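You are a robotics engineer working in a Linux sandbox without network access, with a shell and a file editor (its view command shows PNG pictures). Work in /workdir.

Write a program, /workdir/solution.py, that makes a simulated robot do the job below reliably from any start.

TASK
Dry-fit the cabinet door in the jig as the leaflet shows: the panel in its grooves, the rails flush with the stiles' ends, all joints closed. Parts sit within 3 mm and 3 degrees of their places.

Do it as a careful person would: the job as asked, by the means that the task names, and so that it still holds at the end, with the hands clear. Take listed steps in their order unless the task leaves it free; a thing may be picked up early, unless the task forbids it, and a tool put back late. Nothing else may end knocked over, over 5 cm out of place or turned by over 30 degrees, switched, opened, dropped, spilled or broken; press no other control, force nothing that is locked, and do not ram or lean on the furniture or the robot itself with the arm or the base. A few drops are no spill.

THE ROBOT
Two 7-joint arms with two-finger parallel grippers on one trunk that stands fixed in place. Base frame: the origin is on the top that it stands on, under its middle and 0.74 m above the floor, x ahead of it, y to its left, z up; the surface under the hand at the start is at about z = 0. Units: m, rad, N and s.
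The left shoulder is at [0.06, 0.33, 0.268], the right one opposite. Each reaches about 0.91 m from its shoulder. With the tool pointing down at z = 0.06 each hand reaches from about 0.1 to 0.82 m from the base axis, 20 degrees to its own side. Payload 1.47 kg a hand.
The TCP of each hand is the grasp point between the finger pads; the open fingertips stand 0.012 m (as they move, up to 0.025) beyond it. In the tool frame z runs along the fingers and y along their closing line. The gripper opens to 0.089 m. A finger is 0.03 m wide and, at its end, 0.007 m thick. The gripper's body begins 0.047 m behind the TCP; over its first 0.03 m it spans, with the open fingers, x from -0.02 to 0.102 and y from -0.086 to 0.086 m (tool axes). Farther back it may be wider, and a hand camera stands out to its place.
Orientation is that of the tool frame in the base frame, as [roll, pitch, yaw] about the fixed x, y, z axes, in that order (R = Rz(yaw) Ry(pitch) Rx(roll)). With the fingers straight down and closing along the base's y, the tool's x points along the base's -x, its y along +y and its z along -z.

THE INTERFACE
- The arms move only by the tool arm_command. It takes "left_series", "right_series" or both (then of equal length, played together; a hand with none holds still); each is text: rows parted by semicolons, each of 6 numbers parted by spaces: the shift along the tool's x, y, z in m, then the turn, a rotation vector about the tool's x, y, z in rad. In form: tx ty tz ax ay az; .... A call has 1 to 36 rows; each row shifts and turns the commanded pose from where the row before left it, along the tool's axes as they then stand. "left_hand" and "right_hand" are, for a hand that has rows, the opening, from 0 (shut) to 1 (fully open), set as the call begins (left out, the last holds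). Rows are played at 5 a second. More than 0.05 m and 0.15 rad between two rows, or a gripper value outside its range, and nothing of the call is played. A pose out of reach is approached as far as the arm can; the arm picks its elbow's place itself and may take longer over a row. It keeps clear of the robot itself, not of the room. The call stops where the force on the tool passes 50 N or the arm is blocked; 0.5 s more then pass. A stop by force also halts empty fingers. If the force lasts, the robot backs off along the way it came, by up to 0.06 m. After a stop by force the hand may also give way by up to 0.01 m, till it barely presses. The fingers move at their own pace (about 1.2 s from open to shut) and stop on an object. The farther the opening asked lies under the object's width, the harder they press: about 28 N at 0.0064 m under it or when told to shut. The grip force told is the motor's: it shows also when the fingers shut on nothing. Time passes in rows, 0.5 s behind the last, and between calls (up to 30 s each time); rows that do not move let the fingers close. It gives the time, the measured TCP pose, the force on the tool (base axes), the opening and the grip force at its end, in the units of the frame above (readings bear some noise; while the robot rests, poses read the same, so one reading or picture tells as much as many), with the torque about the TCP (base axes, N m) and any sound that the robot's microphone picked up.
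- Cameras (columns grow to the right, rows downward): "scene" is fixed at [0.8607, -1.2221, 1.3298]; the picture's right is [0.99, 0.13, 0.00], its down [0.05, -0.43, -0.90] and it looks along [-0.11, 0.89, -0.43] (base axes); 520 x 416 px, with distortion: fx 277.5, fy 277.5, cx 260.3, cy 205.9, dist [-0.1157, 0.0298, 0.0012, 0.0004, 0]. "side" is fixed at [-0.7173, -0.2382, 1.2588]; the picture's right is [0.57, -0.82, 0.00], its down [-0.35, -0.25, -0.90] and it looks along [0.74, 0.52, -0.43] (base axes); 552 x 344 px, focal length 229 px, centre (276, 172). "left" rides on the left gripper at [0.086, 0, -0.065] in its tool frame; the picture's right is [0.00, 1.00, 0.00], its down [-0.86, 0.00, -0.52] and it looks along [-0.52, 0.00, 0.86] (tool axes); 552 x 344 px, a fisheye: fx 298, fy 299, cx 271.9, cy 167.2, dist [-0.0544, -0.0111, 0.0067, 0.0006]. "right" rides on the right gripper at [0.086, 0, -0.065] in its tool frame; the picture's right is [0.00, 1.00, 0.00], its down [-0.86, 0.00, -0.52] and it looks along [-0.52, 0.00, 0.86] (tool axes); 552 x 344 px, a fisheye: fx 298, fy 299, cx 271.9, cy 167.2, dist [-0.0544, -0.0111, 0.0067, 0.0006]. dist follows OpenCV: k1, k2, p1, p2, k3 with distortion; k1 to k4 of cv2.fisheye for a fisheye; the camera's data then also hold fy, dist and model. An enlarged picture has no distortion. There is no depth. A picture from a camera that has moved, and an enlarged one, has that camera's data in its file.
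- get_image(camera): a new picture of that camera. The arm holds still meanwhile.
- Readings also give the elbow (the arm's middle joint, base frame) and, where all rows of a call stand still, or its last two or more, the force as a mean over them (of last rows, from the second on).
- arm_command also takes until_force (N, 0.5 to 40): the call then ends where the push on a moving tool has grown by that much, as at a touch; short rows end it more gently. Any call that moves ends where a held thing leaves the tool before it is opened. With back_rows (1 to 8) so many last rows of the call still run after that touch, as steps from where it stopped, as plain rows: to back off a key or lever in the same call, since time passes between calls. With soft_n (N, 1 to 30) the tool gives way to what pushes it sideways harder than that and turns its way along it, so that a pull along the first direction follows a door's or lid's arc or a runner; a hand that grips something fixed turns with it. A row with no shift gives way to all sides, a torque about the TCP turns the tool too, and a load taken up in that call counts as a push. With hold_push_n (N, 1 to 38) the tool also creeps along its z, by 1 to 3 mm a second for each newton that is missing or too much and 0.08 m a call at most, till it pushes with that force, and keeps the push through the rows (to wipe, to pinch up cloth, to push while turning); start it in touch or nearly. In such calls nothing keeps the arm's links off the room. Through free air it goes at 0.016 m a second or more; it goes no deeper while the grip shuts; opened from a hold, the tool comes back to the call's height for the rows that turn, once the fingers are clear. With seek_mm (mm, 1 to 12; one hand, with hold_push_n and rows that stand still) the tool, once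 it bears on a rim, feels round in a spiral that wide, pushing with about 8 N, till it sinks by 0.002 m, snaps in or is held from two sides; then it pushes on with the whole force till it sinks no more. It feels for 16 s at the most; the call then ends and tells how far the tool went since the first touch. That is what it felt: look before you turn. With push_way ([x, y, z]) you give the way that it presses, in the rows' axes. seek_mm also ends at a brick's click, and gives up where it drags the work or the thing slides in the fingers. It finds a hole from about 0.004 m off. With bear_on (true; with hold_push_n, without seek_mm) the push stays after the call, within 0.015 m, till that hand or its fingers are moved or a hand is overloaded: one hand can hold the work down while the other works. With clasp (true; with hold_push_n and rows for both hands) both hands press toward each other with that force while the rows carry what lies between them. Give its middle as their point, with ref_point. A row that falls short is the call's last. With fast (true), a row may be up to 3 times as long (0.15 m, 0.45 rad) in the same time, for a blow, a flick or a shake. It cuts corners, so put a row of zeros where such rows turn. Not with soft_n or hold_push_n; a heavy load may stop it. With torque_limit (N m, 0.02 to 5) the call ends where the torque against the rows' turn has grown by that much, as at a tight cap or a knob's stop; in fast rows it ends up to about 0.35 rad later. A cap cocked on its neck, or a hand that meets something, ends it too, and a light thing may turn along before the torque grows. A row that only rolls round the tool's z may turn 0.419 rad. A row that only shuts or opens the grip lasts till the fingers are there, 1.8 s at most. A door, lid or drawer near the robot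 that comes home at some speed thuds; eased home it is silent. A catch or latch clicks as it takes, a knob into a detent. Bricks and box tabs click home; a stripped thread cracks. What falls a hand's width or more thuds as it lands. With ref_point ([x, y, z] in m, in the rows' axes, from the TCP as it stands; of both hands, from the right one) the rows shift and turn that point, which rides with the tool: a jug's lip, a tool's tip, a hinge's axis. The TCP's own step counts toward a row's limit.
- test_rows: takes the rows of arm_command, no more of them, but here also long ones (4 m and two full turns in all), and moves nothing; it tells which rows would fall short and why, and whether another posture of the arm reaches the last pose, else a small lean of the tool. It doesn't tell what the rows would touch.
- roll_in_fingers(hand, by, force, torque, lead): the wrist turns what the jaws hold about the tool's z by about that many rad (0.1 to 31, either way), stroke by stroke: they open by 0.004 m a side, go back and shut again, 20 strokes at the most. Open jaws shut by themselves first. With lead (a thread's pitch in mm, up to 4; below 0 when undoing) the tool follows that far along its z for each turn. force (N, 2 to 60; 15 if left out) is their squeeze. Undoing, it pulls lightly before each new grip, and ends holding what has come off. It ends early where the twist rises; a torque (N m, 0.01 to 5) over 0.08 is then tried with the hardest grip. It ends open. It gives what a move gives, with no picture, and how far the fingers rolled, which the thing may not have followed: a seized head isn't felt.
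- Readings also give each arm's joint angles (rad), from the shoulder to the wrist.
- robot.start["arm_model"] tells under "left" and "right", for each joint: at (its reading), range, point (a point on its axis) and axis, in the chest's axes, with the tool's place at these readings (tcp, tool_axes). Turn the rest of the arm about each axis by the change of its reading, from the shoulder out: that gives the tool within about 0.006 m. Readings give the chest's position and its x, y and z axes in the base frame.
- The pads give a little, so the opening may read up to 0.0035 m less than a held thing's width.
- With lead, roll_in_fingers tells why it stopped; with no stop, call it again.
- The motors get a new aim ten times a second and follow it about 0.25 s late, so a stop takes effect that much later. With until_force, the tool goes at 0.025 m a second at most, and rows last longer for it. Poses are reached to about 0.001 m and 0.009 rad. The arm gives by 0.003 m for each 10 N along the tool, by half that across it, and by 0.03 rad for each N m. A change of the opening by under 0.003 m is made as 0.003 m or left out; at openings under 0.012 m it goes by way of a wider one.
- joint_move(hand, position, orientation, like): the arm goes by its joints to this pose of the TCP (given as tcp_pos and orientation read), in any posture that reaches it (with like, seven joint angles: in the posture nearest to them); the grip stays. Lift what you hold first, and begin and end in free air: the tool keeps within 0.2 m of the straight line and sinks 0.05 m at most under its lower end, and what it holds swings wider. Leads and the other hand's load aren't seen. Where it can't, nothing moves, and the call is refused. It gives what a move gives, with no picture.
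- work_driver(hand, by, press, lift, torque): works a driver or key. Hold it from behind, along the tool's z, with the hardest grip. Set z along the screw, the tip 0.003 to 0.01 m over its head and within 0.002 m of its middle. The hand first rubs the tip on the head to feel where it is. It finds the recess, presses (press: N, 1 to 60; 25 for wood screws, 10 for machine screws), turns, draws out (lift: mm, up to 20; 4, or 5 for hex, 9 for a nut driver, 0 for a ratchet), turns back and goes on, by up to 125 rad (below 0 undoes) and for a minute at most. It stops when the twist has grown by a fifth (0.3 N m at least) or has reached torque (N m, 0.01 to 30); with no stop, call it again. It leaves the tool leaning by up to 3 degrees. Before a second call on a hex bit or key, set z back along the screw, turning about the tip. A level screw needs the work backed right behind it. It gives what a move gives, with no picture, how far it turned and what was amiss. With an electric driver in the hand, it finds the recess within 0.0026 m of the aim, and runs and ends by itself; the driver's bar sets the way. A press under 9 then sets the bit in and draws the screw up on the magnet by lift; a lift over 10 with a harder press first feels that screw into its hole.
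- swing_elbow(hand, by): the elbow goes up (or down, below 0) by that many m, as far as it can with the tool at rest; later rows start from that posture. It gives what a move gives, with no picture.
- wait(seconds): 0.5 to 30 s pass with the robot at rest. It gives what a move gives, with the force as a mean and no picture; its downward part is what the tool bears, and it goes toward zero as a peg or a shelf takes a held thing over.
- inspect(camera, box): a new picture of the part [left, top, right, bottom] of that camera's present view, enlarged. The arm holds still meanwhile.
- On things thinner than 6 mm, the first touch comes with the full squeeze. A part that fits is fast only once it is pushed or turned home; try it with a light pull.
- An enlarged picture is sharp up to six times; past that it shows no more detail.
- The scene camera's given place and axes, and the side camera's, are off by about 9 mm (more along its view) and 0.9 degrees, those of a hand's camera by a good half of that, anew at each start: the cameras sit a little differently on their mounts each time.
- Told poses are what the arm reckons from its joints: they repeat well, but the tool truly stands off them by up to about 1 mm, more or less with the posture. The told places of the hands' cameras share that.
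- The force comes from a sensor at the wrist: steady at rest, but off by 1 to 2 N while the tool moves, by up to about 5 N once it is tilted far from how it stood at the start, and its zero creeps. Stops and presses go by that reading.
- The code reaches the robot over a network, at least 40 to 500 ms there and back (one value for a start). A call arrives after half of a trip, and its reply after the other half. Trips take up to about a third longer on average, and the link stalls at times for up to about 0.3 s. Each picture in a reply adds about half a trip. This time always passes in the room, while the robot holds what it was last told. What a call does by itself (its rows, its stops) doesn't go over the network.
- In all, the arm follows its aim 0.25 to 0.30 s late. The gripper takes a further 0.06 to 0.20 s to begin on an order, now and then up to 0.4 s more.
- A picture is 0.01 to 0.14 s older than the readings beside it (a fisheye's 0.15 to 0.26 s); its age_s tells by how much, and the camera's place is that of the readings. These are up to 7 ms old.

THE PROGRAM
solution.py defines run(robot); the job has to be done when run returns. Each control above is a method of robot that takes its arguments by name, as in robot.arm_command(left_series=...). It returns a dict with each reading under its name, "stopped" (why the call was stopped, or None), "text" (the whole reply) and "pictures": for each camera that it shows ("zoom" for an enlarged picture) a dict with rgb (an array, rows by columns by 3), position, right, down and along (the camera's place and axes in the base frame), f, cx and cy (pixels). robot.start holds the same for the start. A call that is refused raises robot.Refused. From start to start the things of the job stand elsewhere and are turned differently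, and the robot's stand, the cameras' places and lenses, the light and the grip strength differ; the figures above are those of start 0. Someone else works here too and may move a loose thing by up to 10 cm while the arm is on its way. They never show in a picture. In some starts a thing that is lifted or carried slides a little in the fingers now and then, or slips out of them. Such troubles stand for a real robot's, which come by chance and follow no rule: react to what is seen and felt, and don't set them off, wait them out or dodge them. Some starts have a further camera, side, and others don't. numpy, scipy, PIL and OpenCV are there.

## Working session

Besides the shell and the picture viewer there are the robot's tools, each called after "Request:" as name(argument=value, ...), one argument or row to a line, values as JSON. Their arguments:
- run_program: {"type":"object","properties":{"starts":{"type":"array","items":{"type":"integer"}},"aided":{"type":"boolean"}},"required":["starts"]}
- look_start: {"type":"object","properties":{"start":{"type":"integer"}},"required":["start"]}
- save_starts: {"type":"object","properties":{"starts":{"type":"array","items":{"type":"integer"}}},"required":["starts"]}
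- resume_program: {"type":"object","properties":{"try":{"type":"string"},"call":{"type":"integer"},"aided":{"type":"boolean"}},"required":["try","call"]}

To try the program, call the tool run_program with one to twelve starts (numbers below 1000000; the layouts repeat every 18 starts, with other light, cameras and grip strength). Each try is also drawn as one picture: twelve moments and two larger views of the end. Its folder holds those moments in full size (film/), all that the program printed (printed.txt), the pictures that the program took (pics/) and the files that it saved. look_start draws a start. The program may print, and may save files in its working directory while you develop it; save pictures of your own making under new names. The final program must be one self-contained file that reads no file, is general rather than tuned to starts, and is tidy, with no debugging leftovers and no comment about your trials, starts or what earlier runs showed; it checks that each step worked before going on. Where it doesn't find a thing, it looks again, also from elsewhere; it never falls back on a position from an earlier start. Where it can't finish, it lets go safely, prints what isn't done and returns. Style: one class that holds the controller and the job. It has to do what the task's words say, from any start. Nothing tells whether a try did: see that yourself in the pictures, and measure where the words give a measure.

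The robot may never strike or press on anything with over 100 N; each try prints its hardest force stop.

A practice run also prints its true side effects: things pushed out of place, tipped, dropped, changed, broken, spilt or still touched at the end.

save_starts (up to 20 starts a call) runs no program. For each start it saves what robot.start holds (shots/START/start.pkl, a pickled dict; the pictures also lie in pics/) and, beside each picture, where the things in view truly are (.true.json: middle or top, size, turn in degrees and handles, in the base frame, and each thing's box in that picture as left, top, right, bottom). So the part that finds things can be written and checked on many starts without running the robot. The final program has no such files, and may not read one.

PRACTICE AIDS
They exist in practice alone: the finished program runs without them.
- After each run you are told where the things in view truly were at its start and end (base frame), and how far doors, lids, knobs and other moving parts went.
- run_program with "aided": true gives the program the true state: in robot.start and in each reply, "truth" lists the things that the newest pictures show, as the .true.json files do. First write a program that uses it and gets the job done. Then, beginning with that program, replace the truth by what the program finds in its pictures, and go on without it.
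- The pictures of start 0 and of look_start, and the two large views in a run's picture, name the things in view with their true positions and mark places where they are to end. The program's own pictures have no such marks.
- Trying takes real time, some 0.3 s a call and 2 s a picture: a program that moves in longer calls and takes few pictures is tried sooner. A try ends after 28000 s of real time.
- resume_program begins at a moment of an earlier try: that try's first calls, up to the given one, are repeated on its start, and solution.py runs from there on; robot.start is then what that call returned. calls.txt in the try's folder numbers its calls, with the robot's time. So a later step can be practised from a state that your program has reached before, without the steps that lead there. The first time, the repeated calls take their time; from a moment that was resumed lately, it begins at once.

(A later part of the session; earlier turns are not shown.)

```bash
cd /workdir && ls src dev backup && wc -l src/*
```

```text
backup:
solution_034.py
src_031
src_032
src_033
src_034
src_039
src_040
src_041
src_042

dev:
arm_nodes.npy
base0.py
build
bycall.py
coll.py
collect1.py
collect2.py
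collect3.py
ctl.py
ctl2.py
ed.py
esc.py
exp.py
fake.py
final
fitarm.py
fitjig.py
kin.py
lay.py
main.py
meas.py
mkexp.py
mkresume.py
mont.py
off.py
pics.py
pk.py
py
resume.py
scenes
sil.py
stress.py
stub.py
t_berths.py
t_carry.py
t_contacts.py
t_drop.py
t_esc.py
t_esc2.py
t_esc3.py
t_fake.py
t_find.py
t_flip.py
t_g3.py
t_g4.py
t_groove.py
t_groove2.py
t_hull.py
t_path.py
t_plan.py
t_reach.py
t_resc.py
t_sim.py
t_wall.py
tr.py
tri.py
vis.py
watch.py

src:
00_head.py
10_shape.py
20_arm.py
30_look.py
40_fit.py
45_find.py
50_grasp.py
60_handle.py
70_job.py
80_run.py
    81 src/00_head.py
   129 src/10_shape.py
   405 src/20_arm.py
    49 src/30_look.py
   199 src/40_fit.py
   191 src/45_find.py
   120 src/50_grasp.py
   589 src/60_handle.py
   139 src/70_job.py
    91 src/80_run.py
  1993 total
```

```bash
cd /workdir && cat src/00_head* src/10_shape* src/20_arm*
```

```text
"""Dry-fit a cabinet door upright in its jig: bottom stile, two rails, panel, top stile.

Poses are 4 x 4 matrices in the base frame. Lengths are in m; shapes are drawn up in mm.
"""
import itertools
from functools import partial
from types import SimpleNamespace as Record

import cv2
import numpy as np
from scipy.spatial import ConvexHull
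from scipy.spatial.distance import cdist
from scipy.spatial.transform import Rotation


def frame(shift=(0, 0, 0), turn=(0, 0, 0)):
    """Pose from a shift and a turn, given as a rotation vector or matrix."""
    pose = np.eye(4)
    pose[:3, :3] = turn if np.ndim(turn) == 2 else Rotation.from_rotvec(turn).as_matrix()
    pose[:3, 3] = shift
    return pose


def motion(pose):
    """Shift and rotation vector of a pose, or of a stack of poses."""
    turn = Rotation.from_matrix(pose[..., :3, :3]).as_rotvec()
    return np.concatenate([pose[..., :3, 3], turn], -1)


def moved(pose, points):
    """Points carried by a pose, or by each of a stack of poses."""
    return points @ np.swapaxes(pose[..., :3, :3], -1, -2) + pose[..., None, :3, 3]


def length(vectors):
    return np.sqrt(np.einsum('...i,...i', vectors, vectors))


def unit(vectors):
    return vectors / (length(vectors)[..., None] + 1e-12)


inverse = np.linalg.inv


class DoorFitter:
    OTHER = {'left': 'right', 'right': 'left'}
    DOWN = np.diag([-1.0, 1, -1])
    SHEET = frame([0, -0.0965, 0.007], [-np.pi / 6, 0, 0])
    SPAN = 0.094  # the panel, from one long edge to the other
    # How far a fit may shift and turn a thing, a camera on its mount, or the camera for one view.
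    ON_BENCH = np.array([0.01, 0.01, 0, 0, 0, 0.05])
    LOOSE = np.array([0.005, 0.005, 0.005, 0.1, 0.1, 0.1])
    AT_HAND = np.array([0.001, 0.001, 0.001, 0.001, 0.001, 0.001])
    IN_GRIP = np.array([0.004, 0.0005, 0.004, 0.004, 0.08, 0.004])
    ON_MOUNT = np.array([0.006, 0.006, 0.012, 0.012, 0.012, 0.012])
    IN_VIEW = np.array([0.0015, 0.0015, 0.0015, 0.005, 0.005, 0.005])

    def __init__(self, robot):
        self.robot, self.state, self.troubles = robot, robot.start, (RuntimeError, robot.Refused)
        self.random = np.random.default_rng(0)
        self.hand_shapes, self.at_rest, self.relooks, self.bench_views = {}, None, 0, []
        self.arms = {hand: self.build_arm(hand) for hand in self.OTHER}
        self.jig = Record(name='jig', shape=self.jig_shape(), pose=None)
        self.wall = Record(name='rod over the left arm', shape=self.room_shape(), pose=None)
        self.leaflet = Record(name='leaflet', shape=self.leaflet_shape(), pose=None)
        self.bench = Record(shape=self.shape([self.block(0, 800, -700, 800, -50, 0)], 0.5), pose=np.eye(4))
        self.door_height, self.last_seen = 0.11, None
        board = Record(name='board', size=np.array([0.1, 0.05, 0.018]))  # the bare middle, where fingers may press
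        self.boards = {hand: Record(kind=board, shape=shape, pose=None, home=None)
                       for hand, shape in zip(('right', 'left'), self.board_shapes())}
        self.stile, self.rail, self.panel = self.part_kinds()
        self.loose, self.fitted = [], []
        # The parts' places in the leaflet's order, and the heights over them at which a part is lined up.
        seats = [('bottom stile', self.stile, frame([0, 0, 0.0485]), [0.095]),
                 ('first rail', self.rail, frame([0.0918, 0, 0.115]), [0.048, 0.014]),
                 ('second rail', self.rail, frame([-0.0918, 0, 0.115], [0, 0, np.pi]), [0.048, 0.014]),
                 ('panel', self.panel, frame([0, 0, 0.114]), [0.099]),
                 ('top stile', self.stile, frame([0, 0, 0.1815], [np.pi, 0, 0]), [0.015])]
        self.seats = [Record(name=name, kind=kind, in_jig=pose, stages=stages, part=None) for name, kind, pose, stages in seats]

    # ------------------------------------------------------------------ shapes

    @staticmethod
    def prism(outline, axis, low, high):
        """The two end faces of a convex outline drawn out along an axis."""
        return np.array([np.insert(np.array(outline, float), axis, end, axis=1) for end in (low, high)]) / 1000

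    def block(self, x0, x1, y0, y1, z0, z1):
        return self.prism([(x0, y0), (x1, y0), (x1, y1), (x0, y1)], 2, z0, z1)

    def shape(self, prisms, step=0.004):
        """A solid of prisms: its faces' planes and points along its sharp edges, with their directions."""
        planes = [np.unique(ConvexHull(p.reshape(-1, 3)).equations.round(7), axis=0) for p in prisms]
        points, ways = [], []
        for ends in prisms:
            for a, b in [*zip(*ends), *zip(ends.reshape(-1, 3), np.roll(ends, 1, 1).reshape(-1, 3))]:
                count = max(1, round(length(b - a) / step))
                points += list(np.linspace(a, b, 2 * count + 1)[1::2])
                ways += [unit(b - a)] * count
        shape = Record(planes=planes, corners=np.vstack([p.reshape(-1, 3) for p in prisms]))
        points, ways = np.array(points), np.array(ways)
        across = unit(np.cross(ways, [0.53, 0.61, 0.59]))
        angles = np.linspace(0, 2 * np.pi, 72, endpoint=False)[:, None, None]
        ring = points + 2e-4 * (np.cos(angles) * across + np.sin(angles) * np.cross(ways, across))
        filled = (self.depth(shape, ring) < 1e-6).mean(0)
        sharp = (np.abs(filled - 0.5) > 0.03) & (filled < 0.97)
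        shape.points, shape.ways = points[sharp], ways[sharp]
        shape.low, shape.high = shape.corners.min(0), shape.corners.max(0)
        return shape

    @staticmethod
    def depth(shape, points):
        """How far points lie outside a shape, at least; negative inside."""
        flat = points.reshape(-1, 3).T
        return np.min([(p[:, :3] @ flat + p[:, 3:]).max(0) for p in shape.planes], 0).reshape(points.shape[:-1])

    @staticmethod
    def hidden(thing, eye, points):
        """Which points the thing hides from the eye."""
        local = moved(inverse(thing.pose), np.vstack([eye, points]))
        hidden = np.zeros(len(points), bool)
        for planes in thing.shape.planes:
            rate = planes[:, :3] @ (local[1:] - local[0]).T + 1e-12
            cut = -(planes[:, :3] @ local[0] + planes[:, 3] + 2e-4)[:, None] / rate
            hidden |= np.where(rate < 0, cut, 0).max(0) < np.where(rate > 0, cut, 1).min(0)
        return hidden

    def jig_shape(self):
        """Steel plate, wooden base, two end posts and four cheeks; x runs along the door."""
        prisms = [self.block(-145, 145, -70, 70, 0, 8), self.block(-145, 145, -50, 50, 8, 20)]
        for a in (1, -1):
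            post = np.array([(121, 20), (145, 20), (145, 110), (125, 110), (121, 102)])
            cheek = np.array([(10, 20), (40, 20), (40, 50), (13, 50), (10, 45.7)])
            prisms.append(self.prism(post * [a, 1], 1, -19, 19))
            prisms += [self.prism(cheek * [b, 1], 0, 50 * a, 110 * a) for b in (1, -1)]
        return self.shape(prisms, 0.006)

    def board_shapes(self):
        """The two boards on which the parts were laid out; their slots run along x."""
        signs = (1, -1)
        cleats = [self.block(70 * a, 110 * a, y * b, (y + 9) * b, 9, 21) for a in signs for b in signs for y in (14.5, 46.5)]
        strips = [self.block(-90, 90, y * b, (y + 11.5) * b, 9, 23) for b in signs for y in (29.5, 49)]
        return (self.shape([self.block(-130, 130, -75, 75, 0, 9), *cleats], 0.006),
                self.shape([self.block(-95, 95, -85, 85, 0, 9), *strips], 0.006))

    def part_kinds(self):
        """The door's parts about their middles, standing as in the jig. A stile's groove is up, a rail's toward -x."""
        tenons = [(3.1, 45), (1.8, 47.3), (-1.8, 47.3), (-3.1, 45), (-3.1, -45), (-1.8, -47.3), (1.8, -47.3), (3.1, -45)]
        stile = [self.block(-120, 120, -9.5, 9.5, -28.5, 18.5)]
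        rail = [self.block(-18.5, 28.5, -9.5, 9.5, -38, 38), self.prism(tenons, 0, -18.5, 28.5)]
        for b in (1, -1):
            stile.append(self.block(-120, 120, 3.55 * b, 9.5 * b, 18.5, 28.5))
            rail.append(self.block(-28.5, -18.5, 3.55 * b, 9.5 * b, -38, 38))
        panel = [self.block(-71.7, 71.7, -2.7, 2.7, -46.7, 46.7)]
        same, about_x, about_y, about_z = [frame(turn=turn) for turn in np.pi * np.eye(4, 3, -1)]
        by_a_tenon = [frame([0, 0, z]) @ turn for z in (0, 0.01, -0.01) for turn in (same, about_z)]
        by_a_lip = [frame([0, 0, z]) @ turn for z in (0, 0.007, -0.007) for turn in (same, about_x)]
        return (self.kind('stile', stile, (240, 19, 57), [same, about_z], by_a_lip, [(x, 0, 28.5) for x in range(-110, 111, 10)]),
                self.kind('rail', rail, (57, 19, 76), [same, about_x], by_a_tenon, [(-28.5, 0, z) for z in range(-33, 34, 3)]),
                self.kind('panel', panel, (144, 6, 94), [same, about_x, about_y, about_z], [same], []))

    def kind(self, name, prisms, size, alike, confused, groove):
        """A kind of part, with points along its groove's mouth.

        alike are the turns that leave it unchanged, confused the moves that leave it looking much the same.
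        """
        shape = self.shape(prisms)
        marks = [np.linspace(-half, half, 2 * int(half / 0.016) + 3)[1::2] for half in shape.high]
        shape.filling, shape.groove = np.array(list(itertools.product(*marks))), np.reshape(groove, (-1, 3)) / 1000
        kind = Record(name=name, shape=shape, size=np.array(size) / 1000, alike=np.array(alike), confused=np.array(confused))
        kind.grasps = self.grasps(kind)
        return kind

    def room_shape(self):
        """The bench top's front and right edges, and the rod with its plate on the wall stud, from the stud's foot."""
        ring = np.array([(8.6 * np.cos(a), 460 + 8.6 * np.sin(a)) for a in np.arange(16) * np.pi / 8])
        shape = self.shape([self.block(100, 702, -1080, 143, -1, 0), self.block(-25, 25, 3, 8, 420, 500),
                            self.prism(ring[::4], 1, -375, 3), self.prism(ring, 1, -375.5, -375)], 0.012)
        real = (np.abs(shape.points[:, 0] - 0.1) > 1e-4) & (shape.points[:, 1] < 0.14)
        shape.points, shape.ways = shape.points[real], shape.ways[real]
        return shape

    def leaflet_shape(self):
        """The sheet, leaning back toward +y, with its two printed frames."""
        blocks = [self.block(-209, 209, 0, 1, 0, 299), self.block(-200, 200, -0.4, 0, 7.5, 137.5),
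                  self.block(-200, 200, -0.4, 0, 138.5, 268)]
        return self.shape([moved(self.SHEET, block) for block in blocks], 0.012)

    @staticmethod
    def fingertip(opening):
        """How far the fingertips stand beyond the TCP: the fingers swing on parallel links."""
        return np.sqrt(0.055 ** 2 - (opening / 2 - 0.009) ** 2) - 0.030

    def hand_shape(self, opening):
        """Fingers, their links, the gripper's body and the camera, in the tool frame."""
        key = round(opening * 500)
        if key not in self.hand_shapes:
            tip = 1000 * self.fingertip(opening)
            finger = np.array([(0, 0), (7, 0), (33, -56), (33, -68), (0, -68)]) + [key, tip]
            prisms = [self.prism(finger * [a, 1], 0, -15.5, 15.5) for a in (1, -1)]
            prisms += [self.block(-20, 20, -key / 2 - 64, key / 2 + 64, -90, -45),
                       self.block(-40, 40, -52, 52, -200, -77), self.block(40, 103, -20, 20, -120, -46),
                       self.block(-75, -40, -25, 25, -125, -77)]
            self.hand_shapes[key] = self.shape(prisms, 0.005)
        return self.hand_shapes[key]

    def hand(self, hand):
        return Record(shape=self.hand_shape(self.state[hand + '_grip_width']), pose=self.tool(hand))

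    # ------------------------------------------------------------------ arms

    # Joint ranges that keep well off the stops and keep the hand off its own forearm.
    LOW = np.array([-2.5, -1.7, -2.5, 0.6, -2.3, 0.0, -2.75])
    HIGH = np.array([2.5, 1.7, 2.5, 2.95, 2.3, 2.55, 2.75])
    # Each link is the hull of a few balls (x, y, z, radius): right arm, all joints at zero.
    LINKS = [[(0, 78, 270, 52), (20, 75, 382, 48), (-20, 75, 382, 48), (0, 0, 385, 47)],
             [(0, 0, 440, 43), (0, 0, 498, 42), (47, 35, 564, 38), (53, -40, 560, 41)],
             [(53, -73, 560, 40), (36, -87, 607, 36), (-26, -72, 646, 39), (-25, 0, 642, 43), (-25, 0, 715, 43)],
             [(-25, 0, 745, 42), (-25, -50, 830, 32), (-25, -53, 903, 37)],
             [(-25, 25, 903, 37), (-25, -20, 903, 37), (-101, 0, 893, 38), (-101, 0, 960, 40)],
             [(-101, 0, 1000, 40), (-101, 0, 1080, 40)]]
    # Fingers and camera as balls in the tool frame.
    HAND = [(0, 57, -60, 32), (0, -57, -60, 32), (0, 50, -20, 24), (0, -50, -20, 24), (0, 40, 5, 22),
            (0, -40, 5, 22), (0, 0, 5, 24), (88, 0, -68, 26), (60, 0, -100, 18), (-45, 0, -90, 30)]

    def build_arm(self, hand):
        """Screw axes and collision balls of an arm, with all its joints at zero."""
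        told = self.robot.start['arm_model'][hand]
        undo, screws = frame([0, 0, 0.268]), []
        for point, axis, angle in zip(told['point'], unit(np.array(told['axis'])), told['at']):
            point, axis = moved(undo, np.array([point]))[0], undo[:3, :3] @ axis
            screw = np.zeros((4, 4))
            screw[:3] = np.c_[np.cross(np.eye(3), axis), np.cross(point, axis)]
            screws.append(screw)
            undo = frame(point, -axis * angle) @ frame(-point) @ undo
        axes = Rotation.from_matrix(np.transpose(told['tool_axes'])).as_matrix()
        tool = undo @ frame(told['tcp'], axes)
        side = 1 if hand == 'left' else -1
        foot = np.array([0.06, 0.33 * side, 0])
        balls = []
        for corners in self.LINKS:
            corners = np.array(corners) / 1000 * [1, -side, 1, 1] + np.r_[foot, 0]
            between = [np.linspace(a, b, int(length(a - b) / 0.025) + 2)[1:-1]
                       for a, b in itertools.combinations(corners, 2)]
            balls.append(np.vstack([corners, *between]))
        return Record(hand=hand, screws=np.array(screws), tool=tool, foot=foot, balls=balls,
                      elbow=foot + [[0.0525, 0, 0.561]], load=None, rest=None, mount=Record(pose=np.eye(4)))

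    def joints(self, hand):
        return np.array(self.state[hand + '_joint angles'])

    def tool(self, hand):
        turn = Rotation.from_euler('xyz', self.state[hand + '_orientation']).as_matrix()
        return frame(self.state[hand + '_tcp_pos'], turn)

    def links(self, hand, postures):
        """How each link is displaced from the zero posture: [posture, link, 4, 4]."""
        screws, angles = self.arms[hand].screws, np.atleast_2d(postures)[..., None, None]
        links = np.eye(4) + np.sin(angles) * screws + (1 - np.cos(angles)) * (screws @ screws)
        for i in range(1, 7):
            links[:, i] = links[:, i - 1] @ links[:, i]
        return links

    def forward(self, hand, postures):
        """Tool poses and Jacobians, with turns weighted by 0.3 m."""
        arm, links = self.arms[hand], self.links(hand, postures)
        tools = links[:, 6] @ arm.tool
< truncated lines 269-348 >
...n(1, initial=0.06)
        gaps = np.stack(gaps, 2)
        gaps[:, :4, 0] = 1
        to_shoulder = length(middles[:, 6, :, None] - middles[:, 0, None, :12]) - radii[6, :, None] - radii[0, :12]
        gaps[:, 6, 0] = np.minimum(gaps[:, 6, 0], to_shoulder.min((1, 2)) - 0.015)
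        if low:
            gaps[:, 5:, 1:3] = gaps[:, 5:, -2:] = 1
        gaps[:, 1, -2] = 2 * gaps[:, 1, -2] - 0.06
        gaps[:, 0] *= 5
        gaps[:, 1] *= 1.5
        return gaps.reshape(len(gaps), -1)

    def strain(self, hand, postures, gaps=None):
        """Terms that grow as a posture nears an obstacle, a joint stop or a singularity."""
        gaps = self.gaps(hand, postures) if gaps is None else gaps
        tight = np.maximum(1 - gaps / 0.06, 0) ** 2 + 3 * np.maximum(1 - gaps / 0.02, 0) ** 2
        over = np.maximum(np.maximum(self.LOW - postures, postures - self.HIGH) + 0.15, 0)
        stiff = np.maximum(0.06 - self.swivel(hand, postures)[2], 0)
        return np.c_[12 * tight, 8 * over, 60 * stiff]

    def allowed(self, hand, postures):
        """Which postures are in range, with the left elbow ahead of the rod and no shoulder beyond the leaflet's corner."""
        turns = np.linspace(self.joints(hand), postures, 7).reshape(-1, 7)
        shoulder = self.arms[hand].balls[0][:1]
        room = self.distance(self.fixtures()[-1], moved(self.links(hand, turns)[:, 0], shoulder[:, :3])) - shoulder[0, 3]
        return (np.all((postures > self.LOW) & (postures < self.HIGH), 1) & ((postures[:, 1] > 0.25) | (hand == 'right'))
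                & (room.reshape(7, -1).min(0) > min(0.003, room[0, 0] - 0.003)))

    def postures_at(self, hand, tool):
        """Postures that hold the tool at a pose, with the elbow anywhere from one side over the top to the other."""
        arm = self.arms[hand]
        wrist = tool[:3, 3] - 0.25 * tool[:3, 2] - arm.foot - [0, 0, 0.268]
        if length(wrist) > 0.72:
            return np.zeros((0, 7))
        sense, bend = arm.screws[0, 1, 0], np.arccos((length(wrist) - 0.06) / 0.67)
        side, swivels = unit(np.cross([0, 0, 1], wrist)), np.linspace(-1.5, 1.5, 19)[:, None]
        out = np.cos(swivels) * np.cross(unit(wrist), side) + np.sin(swivels) * side
        upper = np.cos(bend + 0.25) * unit(wrist) + np.sin(bend + 0.25) * out
        forward = np.where((upper @ (wrist * [1, 1, 0]) > 0) | (hand == 'left'), 1, -1)[:, None]
        hinge = forward * unit(np.cross([0, 0, 1], upper))
        seeds = np.zeros((len(swivels), 7))
        seeds[:, 0] = sense * np.arctan2(-hinge[:, 0], hinge[:, 1])
        seeds[:, 1] = forward[:, 0] * np.arccos(upper[:, 2])
        seeds[:, 2] = arm.screws[2, 1, 0] * np.arctan2(hinge @ wrist, np.cross(hinge, upper) @ wrist)
        seeds[:, 3] = 2 * bend + 0.4
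        pointing = tool[:3, 2] @ self.links(hand, seeds)[:, 3, :3, :3]
        seeds[:, 4] = arm.screws[4, 1, 0] * np.arctan2(pointing[:, 1], pointing[:, 0])
        seeds[:, 5] = np.arccos(pointing[:, 2].clip(-1, 1))
        local = inverse(self.forward(hand, seeds)[0]) @ tool
        seeds[:, 6] = np.arctan2(local[:, 1, 0], local[:, 0, 0]) * arm.screws[6, 1, 0]
        postures, miss = self.reach(hand, seeds, tool, 8)
        postures[:, 6] = (postures[:, 6] + np.pi) % (2 * np.pi) - np.pi
        return postures[(miss < 5e-4) & self.allowed(hand, postures)]

    def posture_for(self, hand, *tools, **where):
        """The easiest posture at the first of these poses from which rows lead down through the rest, and its cost."""
        ways = self.postures_at(hand, tools[-1])[:, None]
        for tool in self.line(tools[::-1], 0.04):
            if len(ways):
                postures, miss = self.reach(hand, ways[:, 0], tool, 4)
                ways = np.concatenate([postures[:, None], ways], 1)[(miss < 0.002) & self.allowed(hand, postures)]
        if len(ways):
            ways = ways[self.gaps(hand, ways[:, 0], **where).min(1) > 0.012]
        if not len(ways):
            return None, np.inf
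        postures = ways.reshape(-1, 7)
        gaps = self.gaps(hand, postures, low=len(tools) > 1, **where)
        costs = np.where(gaps.min(1) > 0.018, length(self.strain(hand, postures, gaps)), np.inf)
        costs = min(len(tools), 2) * costs.reshape(len(ways), -1).max(1) + np.minimum(ways[:, -1, 2] ** 2, 2)
        return ways[costs.argmin(), 0] if costs.min() < np.inf else None, costs.min()

    # ------------------------------------------------------------------ planning

    @staticmethod
    def spaced(path, step):
        """The same path through joint space, with evenly spaced nodes."""
        path = np.asarray(path)
        run = np.r_[0, np.cumsum(length(np.diff(path, axis=0) * [1, 1.5, 1, 1, 0.6, 0.6, 0.4]))]
        marks = np.linspace(0, run[-1], int(run[-1] / step) + 2)
        return np.transpose([np.interp(marks, run, angles) for angles in path.T])

    def explore(self, hand, start, goal):
        """A free path between two postures: trees grow from both till they meet."""
        trees = []
        for root in (start, goal):
            nodes = [root]
            while self.gaps(hand, nodes[-1]).min() < 0.02 and len(nodes) < 25:
                tries = nodes[-1] + self.random.normal(0, 0.012, (60, 7))
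                nodes.append(tries[length(self.strain(hand, tries)).argmin()])
            trees.append(Record(nodes=nodes, parents=list(range(-1, len(nodes) - 1))))

        def grow(tree, aim, need):
            last = length((np.array(tree.nodes) - aim) * [1, 1.5, 0.8, 0.8, 0.3, 0.3, 0.1]).argmin()
            line = self.spaced([tree.nodes[last], aim], 0.05)[1:]
            for piece in np.array_split(line, (len(line) + 3) // 4):
                if self.gaps(hand, piece).min() < need:
                    return False
                tree.nodes.append(piece[-1])
                tree.parents.append(last)
                last = len(tree.nodes) - 1
            return True

        def branch(tree, node):
            return (branch(tree, tree.parents[node]) if tree.parents[node] >= 0 else []) + [tree.nodes[node]]

        for attempt in range(6000):
            need = max(0.015 - attempt * 4e-6, 0.003)
            one, other = trees[attempt % 2], trees[1 - attempt % 2]
            count = len(one.nodes)
            if attempt:
                near = one.nodes[self.random.integers(count)]
                aim = near + self.random.uniform(0, 0.5) * (other.nodes[0] - near) + self.random.normal(0, 0.6, 7)
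                grow(one, np.clip(aim, self.LOW + 0.3, self.HIGH - 0.3), need)
            if (len(one.nodes) > count or not attempt) and grow(other, one.nodes[-1], need):
                return np.array(branch(trees[0], -1) + branch(trees[1], -1)[::-1])
        raise RuntimeError(f'the {hand} arm has no free way')

    def ease(self, hand, path, rounds):
        """Pull a path short, away from obstacles, and into motions that rows and elbow swings can make.

        A load's own way counts most, and keeps over the bench.
        """
        load = self.arms[hand].load

        def terms(paths):
            steps = np.diff(paths, axis=1).reshape(-1, 7)
            middles = (paths[:, 1:] + paths[:, :-1]).reshape(-1, 7) / 2
            way, rise, _ = self.swivel(hand, middles)
            swing = way * (np.sum(way * steps, 1) * (1.5 + 25 * np.exp(-(rise / 0.03) ** 2)))[:, None]
            strain = self.strain(hand, middles) * np.sqrt(length(steps) ** 2 + 1e-4)[:, None]
            if load:
                places = (self.forward(hand, paths.reshape(-1, 7))[0] @ load.in_hand)[:, :3, 3].reshape(len(paths), -1, 3)
                brink = np.maximum(0.12 - self.inland(places[:, 1:].reshape(-1, 3)), 0)
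                strain = np.c_[strain, 25 * np.diff(places, axis=1).reshape(-1, 3), 8 * brink]
            return np.c_[steps * [1, 1.5, 1, 1, 0.6, 0.6, 0.4], swing, strain].reshape(len(paths), len(path) - 1, -1)

        for turn in range(rounds):
            path = self.spaced(path, 0.12) if turn % 5 == 0 else path
            count = len(path)
            if count < 3:
                break
            nudged = np.tile(path, (15, 1, 1))
            for k in range(14):
                nudged[k, k // 7::2, k % 7] += 1e-4
            values = terms(nudged)
            slopes = ((values[:14] - values[14]) / 1e-4).transpose(1, 0, 2)
            curve, pull = np.zeros((7 * count, 7 * count)), np.zeros(7 * count)
            for i, slope in enumerate(slopes):
                slope, span = np.roll(slope, 7 * (i % 2), 0), slice(7 * i, 7 * i + 14)
                curve[span, span] += slope @ slope.T
                pull[span] += slope @ values[14, i]
            tries = np.tile(path, (7, 1, 1))
            for trial, damping in zip(tries, (0.03, 0.2, 1, 5, 30, 300)):
                step = np.linalg.solve(curve[7:-7, 7:-7] + damping * np.eye(7 * count - 14), pull[7:-7])
                trial[1:-1] -= step.reshape(-1, 7) / max(1, np.abs(step).max() / 0.2)
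            costs = (terms(tries) ** 2).sum((1, 2))
            path = tries[costs.argmin()]
            if costs.min() > 0.997 * costs[-1]:
                break
        return self.spaced(path, 0.06)

    def plan(self, hand, goal):
        """A path to a posture: the straight one where that is well clear."""
        path = self.spaced([self.joints(hand), goal], 0.06)
        expected = self.predict(hand, path[0], self.forward(hand, path[1:])[0])
        if (expected is None or self.arms[hand].load or length(expected[-1] - goal) > 0.5
                or self.gaps(hand, expected).min() < 0.045):
            return self.ease(hand, self.explore(hand, path[0], goal), 80)
        return expected

    # ------------------------------------------------------------------ moving

    @staticmethod
    def line(poses, step=0.03):
        """Poses along straight lines between the given ones, a row apart; the first is left out."""
        out = []
        for a, b in zip(poses, poses[1:]):
            move = motion(inverse(a) @ b)
            count = int(max(length(move[:3]) / step, length(move[3:]) / (4 * step))) + 1
            out += [a @ frame(move[:3] * k / count, move[3:] * k / count) for k in range(1, count + 1)]
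        return out

    def play(self, hand, poses, step=0.03, opening=None, **options):
        """Take the tool from where it stands through the poses. Returns why it stopped early, or None."""
        poses = [self.tool(hand), *poses]
        poses = np.array(poses[:1] + self.line(poses, step))
        rows = motion(inverse(poses[:-1]) @ poses[1:])
        if opening is not None:
            options[hand + '_hand'] = float(np.clip(opening / 0.089, 0, 1))
        for first in range(0, len(rows), 36):
            options[hand + '_series'] = ';'.join(' '.join(f'{v:.6f}' for v in row) for row in rows[first:first + 36])
            self.state = self.robot.arm_command(**options)
            self.check_grips()
            if self.state['stopped']:
                return self.state['stopped']
        return None

    def swing(self, hand, aim):
        """Swing the elbow toward a posture, where its height tells the way."""
        now = self.joints(hand)
        way = self.swivel(hand, now[None])[0][0]
        arc = now + np.linspace(0, way @ (aim - now), 5)[:, None] * way
        arc = self.reach(hand, arc, self.forward(hand, now)[0][0], 3)[0]
        rises = np.diff(self.elbow_height(hand, arc))
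        rise = rises[np.cumprod(rises * rises[0] > 0) > 0].sum()
        if abs(rise) > 0.002 and abs(rises[0]) > 0.012 * length(arc[1] - arc[0]):
            self.state = self.robot.swing_elbow(hand=hand, by=float(rise))

    def travel(self, hand, goal):
        self.follow(hand, self.plan(hand, goal))

    def rejoin(self, hand, path, rounds):
        """Bend the beginning of a path to where the arm truly is."""
        return np.vstack([self.ease(hand, np.vstack([self.joints(hand), path[:35]]), rounds), path[35:]])

    def follow(self, hand, path):
        """Go along a path of postures, in pieces short enough for the elbow to keep to it."""
        least, setbacks, came = 1, 0, [self.tool(hand)]
        for _ in range(200):
            tools, expected = self.forward(hand, path[:60])[0], path[:1]
            for tool in tools[1:]:
                expected = np.r_[expected, self.reach(hand, expected[-1:], tool, 3)[0]]
            room, steps = self.gaps(hand, expected).min(1), np.arange(len(tools))
            stray = length(self.body(hand, expected)[0] - self.body(hand, path[:60])[0])[:, 1].max(1) + 0.001 * steps
            safe = ((stray < 0.4 * room) | (steps <= least)) & (room > min(0.006, room[0] - 5e-4))
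            count = np.cumprod(safe).sum() - 1
            if count and not self.play(hand, tools[1:count + 1]):
                self.swing(hand, path[count])
                if count == len(path) - 1:
                    return
                came += list(tools[1:count + 1])
                least = least + 1 if length(self.joints(hand) - path[0]) < 0.1 else 1
                path = self.rejoin(hand, path[count + 1:], 4)
                continue
            got = length(expected[:count + 1] - self.joints(hand)).argmin()
            came += list(tools[1:got + 1])
            self.play(hand, came[:-8:-1], 0.015)
            came, setbacks = came[:-6] or came[:1], setbacks + (3 if count else 1)
            if setbacks > 4:
                break
            path = self.rejoin(hand, path[got:], 60)
        raise RuntimeError(f'the {hand} arm does not get through')

    def fixtures(self):
        """Boxes round what stands near the arms: the camera mast, the room and, last, the leaflet."""
        boxes = [self.box([0, 0, -0.15], [0, 0, 0.59], frame([0, 0, 0.15], [0, -0.274, 0]), 0.02),
                 self.box([-0.11, -0.04, 0.78], [-0.11, 0.04, 0.78], rounding=0.05)]
        if self.wall.pose is not None:
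            at = self.wall.pose
            rod = self.box([0, -0.371, 0.46], [0, 0, 0.46], at, 0.009)
            stud = self.box([-0.045, 0.003, 0], [0.08, 0.05, 2], at)
            lamp = self.box([-0.125, -0.037, 0.45], [0.125, 0.037, 0.73], at @ frame([-0.354, -0.203, 0], [0, 0, 2.065]))
            beyond = [([-0.05, 0.41, 0], [0.05, 2, 2]), ([0, 0.5, 0], [1, 2, 2]), ([-1, -2, 0], [-0.31, 2, 2])]
            boxes += [rod, stud, lamp] + [self.box(low, high, at) for low, high in beyond]
        if self.leaflet.pose is not None:
            return boxes + [self.sheet(self.leaflet.pose)]
        return boxes + [self.box([0.13, -0.25, 0], [0.33, 0.25, 0.265])]

    def sheet(self, pose):
        return self.box([-0.21, 0, 0], [0.21, 0.002, 0.297], pose @ self.SHEET, 0.009)

    def work_space(self):
        """Two boxes that a travelling hand stays out of: the loose parts' and the door's."""
        loose = self.box([0.2, -0.8, -0.1], [0.8, 0.9, 0.11])
        if self.jig.pose is None:
            return [loose, loose]
        return [loose, self.box([-0.125, -0.012, 0], [0.125, 0.012, self.door_height], self.jig.pose)]
```

```bash
cd /workdir && sed -n 50,145p src/20_arm.py
```

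```text
        links = np.eye(4) + np.sin(angles) * screws + (1 - np.cos(angles)) * (screws @ screws)
        for i in range(1, 7):
            links[:, i] = links[:, i - 1] @ links[:, i]
        return links

    def forward(self, hand, postures):
        """Tool poses and Jacobians, with turns weighted by 0.3 m."""
        arm, links = self.arms[hand], self.links(hand, postures)
        tools = links[:, 6] @ arm.tool
        axes = np.einsum('bnij,nj->bni', links[..., :3, :3], arm.screws[:, [2, 0, 1], [1, 2, 0]])
        shifts = np.einsum('bnij,nj->bni', links[..., :3, :3], arm.screws[:, :3, 3])
        shifts += np.cross(axes, tools[:, None, :3, 3] - links[..., :3, 3])
        return tools, np.concatenate([shifts, 0.3 * axes], 2).transpose(0, 2, 1)

    def elbow_height(self, hand, postures):
        return moved(self.links(hand, postures)[:, 2], self.arms[hand].elbow)[:, 0, 2]

    def swivel(self, hand, postures):
        """The joint motion that leaves the tool at rest, the elbow's rise along it, the arm's ease."""
        _, gains, ways = np.linalg.svd(self.forward(hand, postures)[1])
        way = ways[:, 6]
        rise = (self.elbow_height(hand, postures + 1e-3 * way) - self.elbow_height(hand, postures - 1e-3 * way)) / 2e-3
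        return way, rise, gains[:, 5]

    def reach(self, hand, postures, tools, rounds):
        """Bring postures to tool poses by the least joint motion, as the rows do."""
        for _ in range(rounds):
            now, jacobian = self.forward(hand, postures)
            turn = motion(tools @ inverse(now))[:, 3:]
            miss = np.c_[(tools - now)[:, :3, 3], 0.3 * turn]
            across = jacobian.transpose(0, 2, 1)
            step = (across @ np.linalg.solve(jacobian @ across + 2e-5 * np.eye(6), miss[..., None]))[..., 0]
            postures = postures + step / np.maximum(1, length(step) / 0.5)[:, None]
        return postures, length(miss)

    def predict(self, hand, posture, tools):
        """The postures that rows through these tool poses lead to; None if one is out of reach."""
        postures = [posture[None]]
        for tool in tools:
            posture, miss = self.reach(hand, postures[-1], tool, 4)
            if miss[0] > 0.002:
                return None
            postures.append(posture)
        return np.vstack(postures)

    def body(self, hand, postures):
        """The balls' middles [posture, link, ball, 3] and radii [link, ball]. The last link is the hand with its load."""
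        arm, links = self.arms[hand], self.links(hand, postures)
        grip = np.array(self.HAND) / 1000
        if arm.load:
            middles = moved(arm.load.in_hand, arm.load.shape.filling)
            grip = np.r_[grip, np.c_[middles, np.full(len(middles), 0.02)]]
        balls = np.array([np.resize(some, (max(map(len, arm.balls)), 4)) for some in [*arm.balls, grip]])
        return moved(np.concatenate([links[:, 1:], links[:, 6:] @ arm.tool], 1), balls[..., :3]), balls[..., 3]

    @staticmethod
    def box(low, high, pose=np.eye(4), rounding=0.0):
        low, high = np.array(low), np.array(high)
        return Record(into=inverse(pose @ frame((low + high) / 2)), half=(high - low) / 2, rounding=rounding)

    @staticmethod
    def distance(box, points):
        out = np.abs(points @ box.into[:3, :3].T + box.into[:3, 3]) - box.half
        deepest = np.maximum(np.maximum(out[..., 0], out[..., 1]), out[..., 2])
        return length(np.maximum(out, 0)) + np.minimum(deepest, 0) - box.rounding

    def gaps(self, hand, postures, low=False, other=None):
        """Room between each link and each obstacle: [posture, pair].

        Gaps count for more near the shoulder, where a link strays less from its plan, but the elbow
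        gives the leaflet a wide berth. Unless low, the hand has to stay above the work. other is the
        other arm's posture, by default its present one.
        """
        peer, foot = self.OTHER[hand], self.arms[hand].foot
        middles, radii = self.body(hand, postures)
        centres = middles.mean(2)
        sizes = (length(middles[0] - centres[0, :, None]) + radii).max(1)
        peer_middles, peer_radii = self.body(peer, self.joints(peer) if other is None else other)

        def to_peer(points):
            apart = cdist(points.reshape(-1, 3), peer_middles.reshape(-1, 3)) - peer_radii.ravel()
            return apart.min(1).reshape(points.shape[:-1])

        boxes = [self.box(foot, foot + [0, 0, 0.3], rounding=0.1), *self.work_space(), *self.fixtures()]
        gaps = []
        for distance in [*(partial(self.distance, box) for box in boxes), to_peer]:
            near = np.nonzero(distance(centres) - sizes < 0.06)
            gaps.append(np.full(centres.shape[:2], 0.06))
            gaps[-1][near] = (distance(middles[near]) - radii[near[1]]).min(1, initial=0.06)
        gaps = np.stack(gaps, 2)
        gaps[:, :4, 0] = 1
        to_shoulder = length(middles[:, 6, :, None] - middles[:, 0, None, :12]) - radii[6, :, None] - radii[0, :12]
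        gaps[:, 6, 0] = np.minimum(gaps[:, 6, 0], to_shoulder.min((1, 2)) - 0.015)
        if low:
            gaps[:, 5:, 1:3] = gaps[:, 5:, -2:] = 1
        gaps[:, 1, -2] = 2 * gaps[:, 1, -2] - 0.06
```

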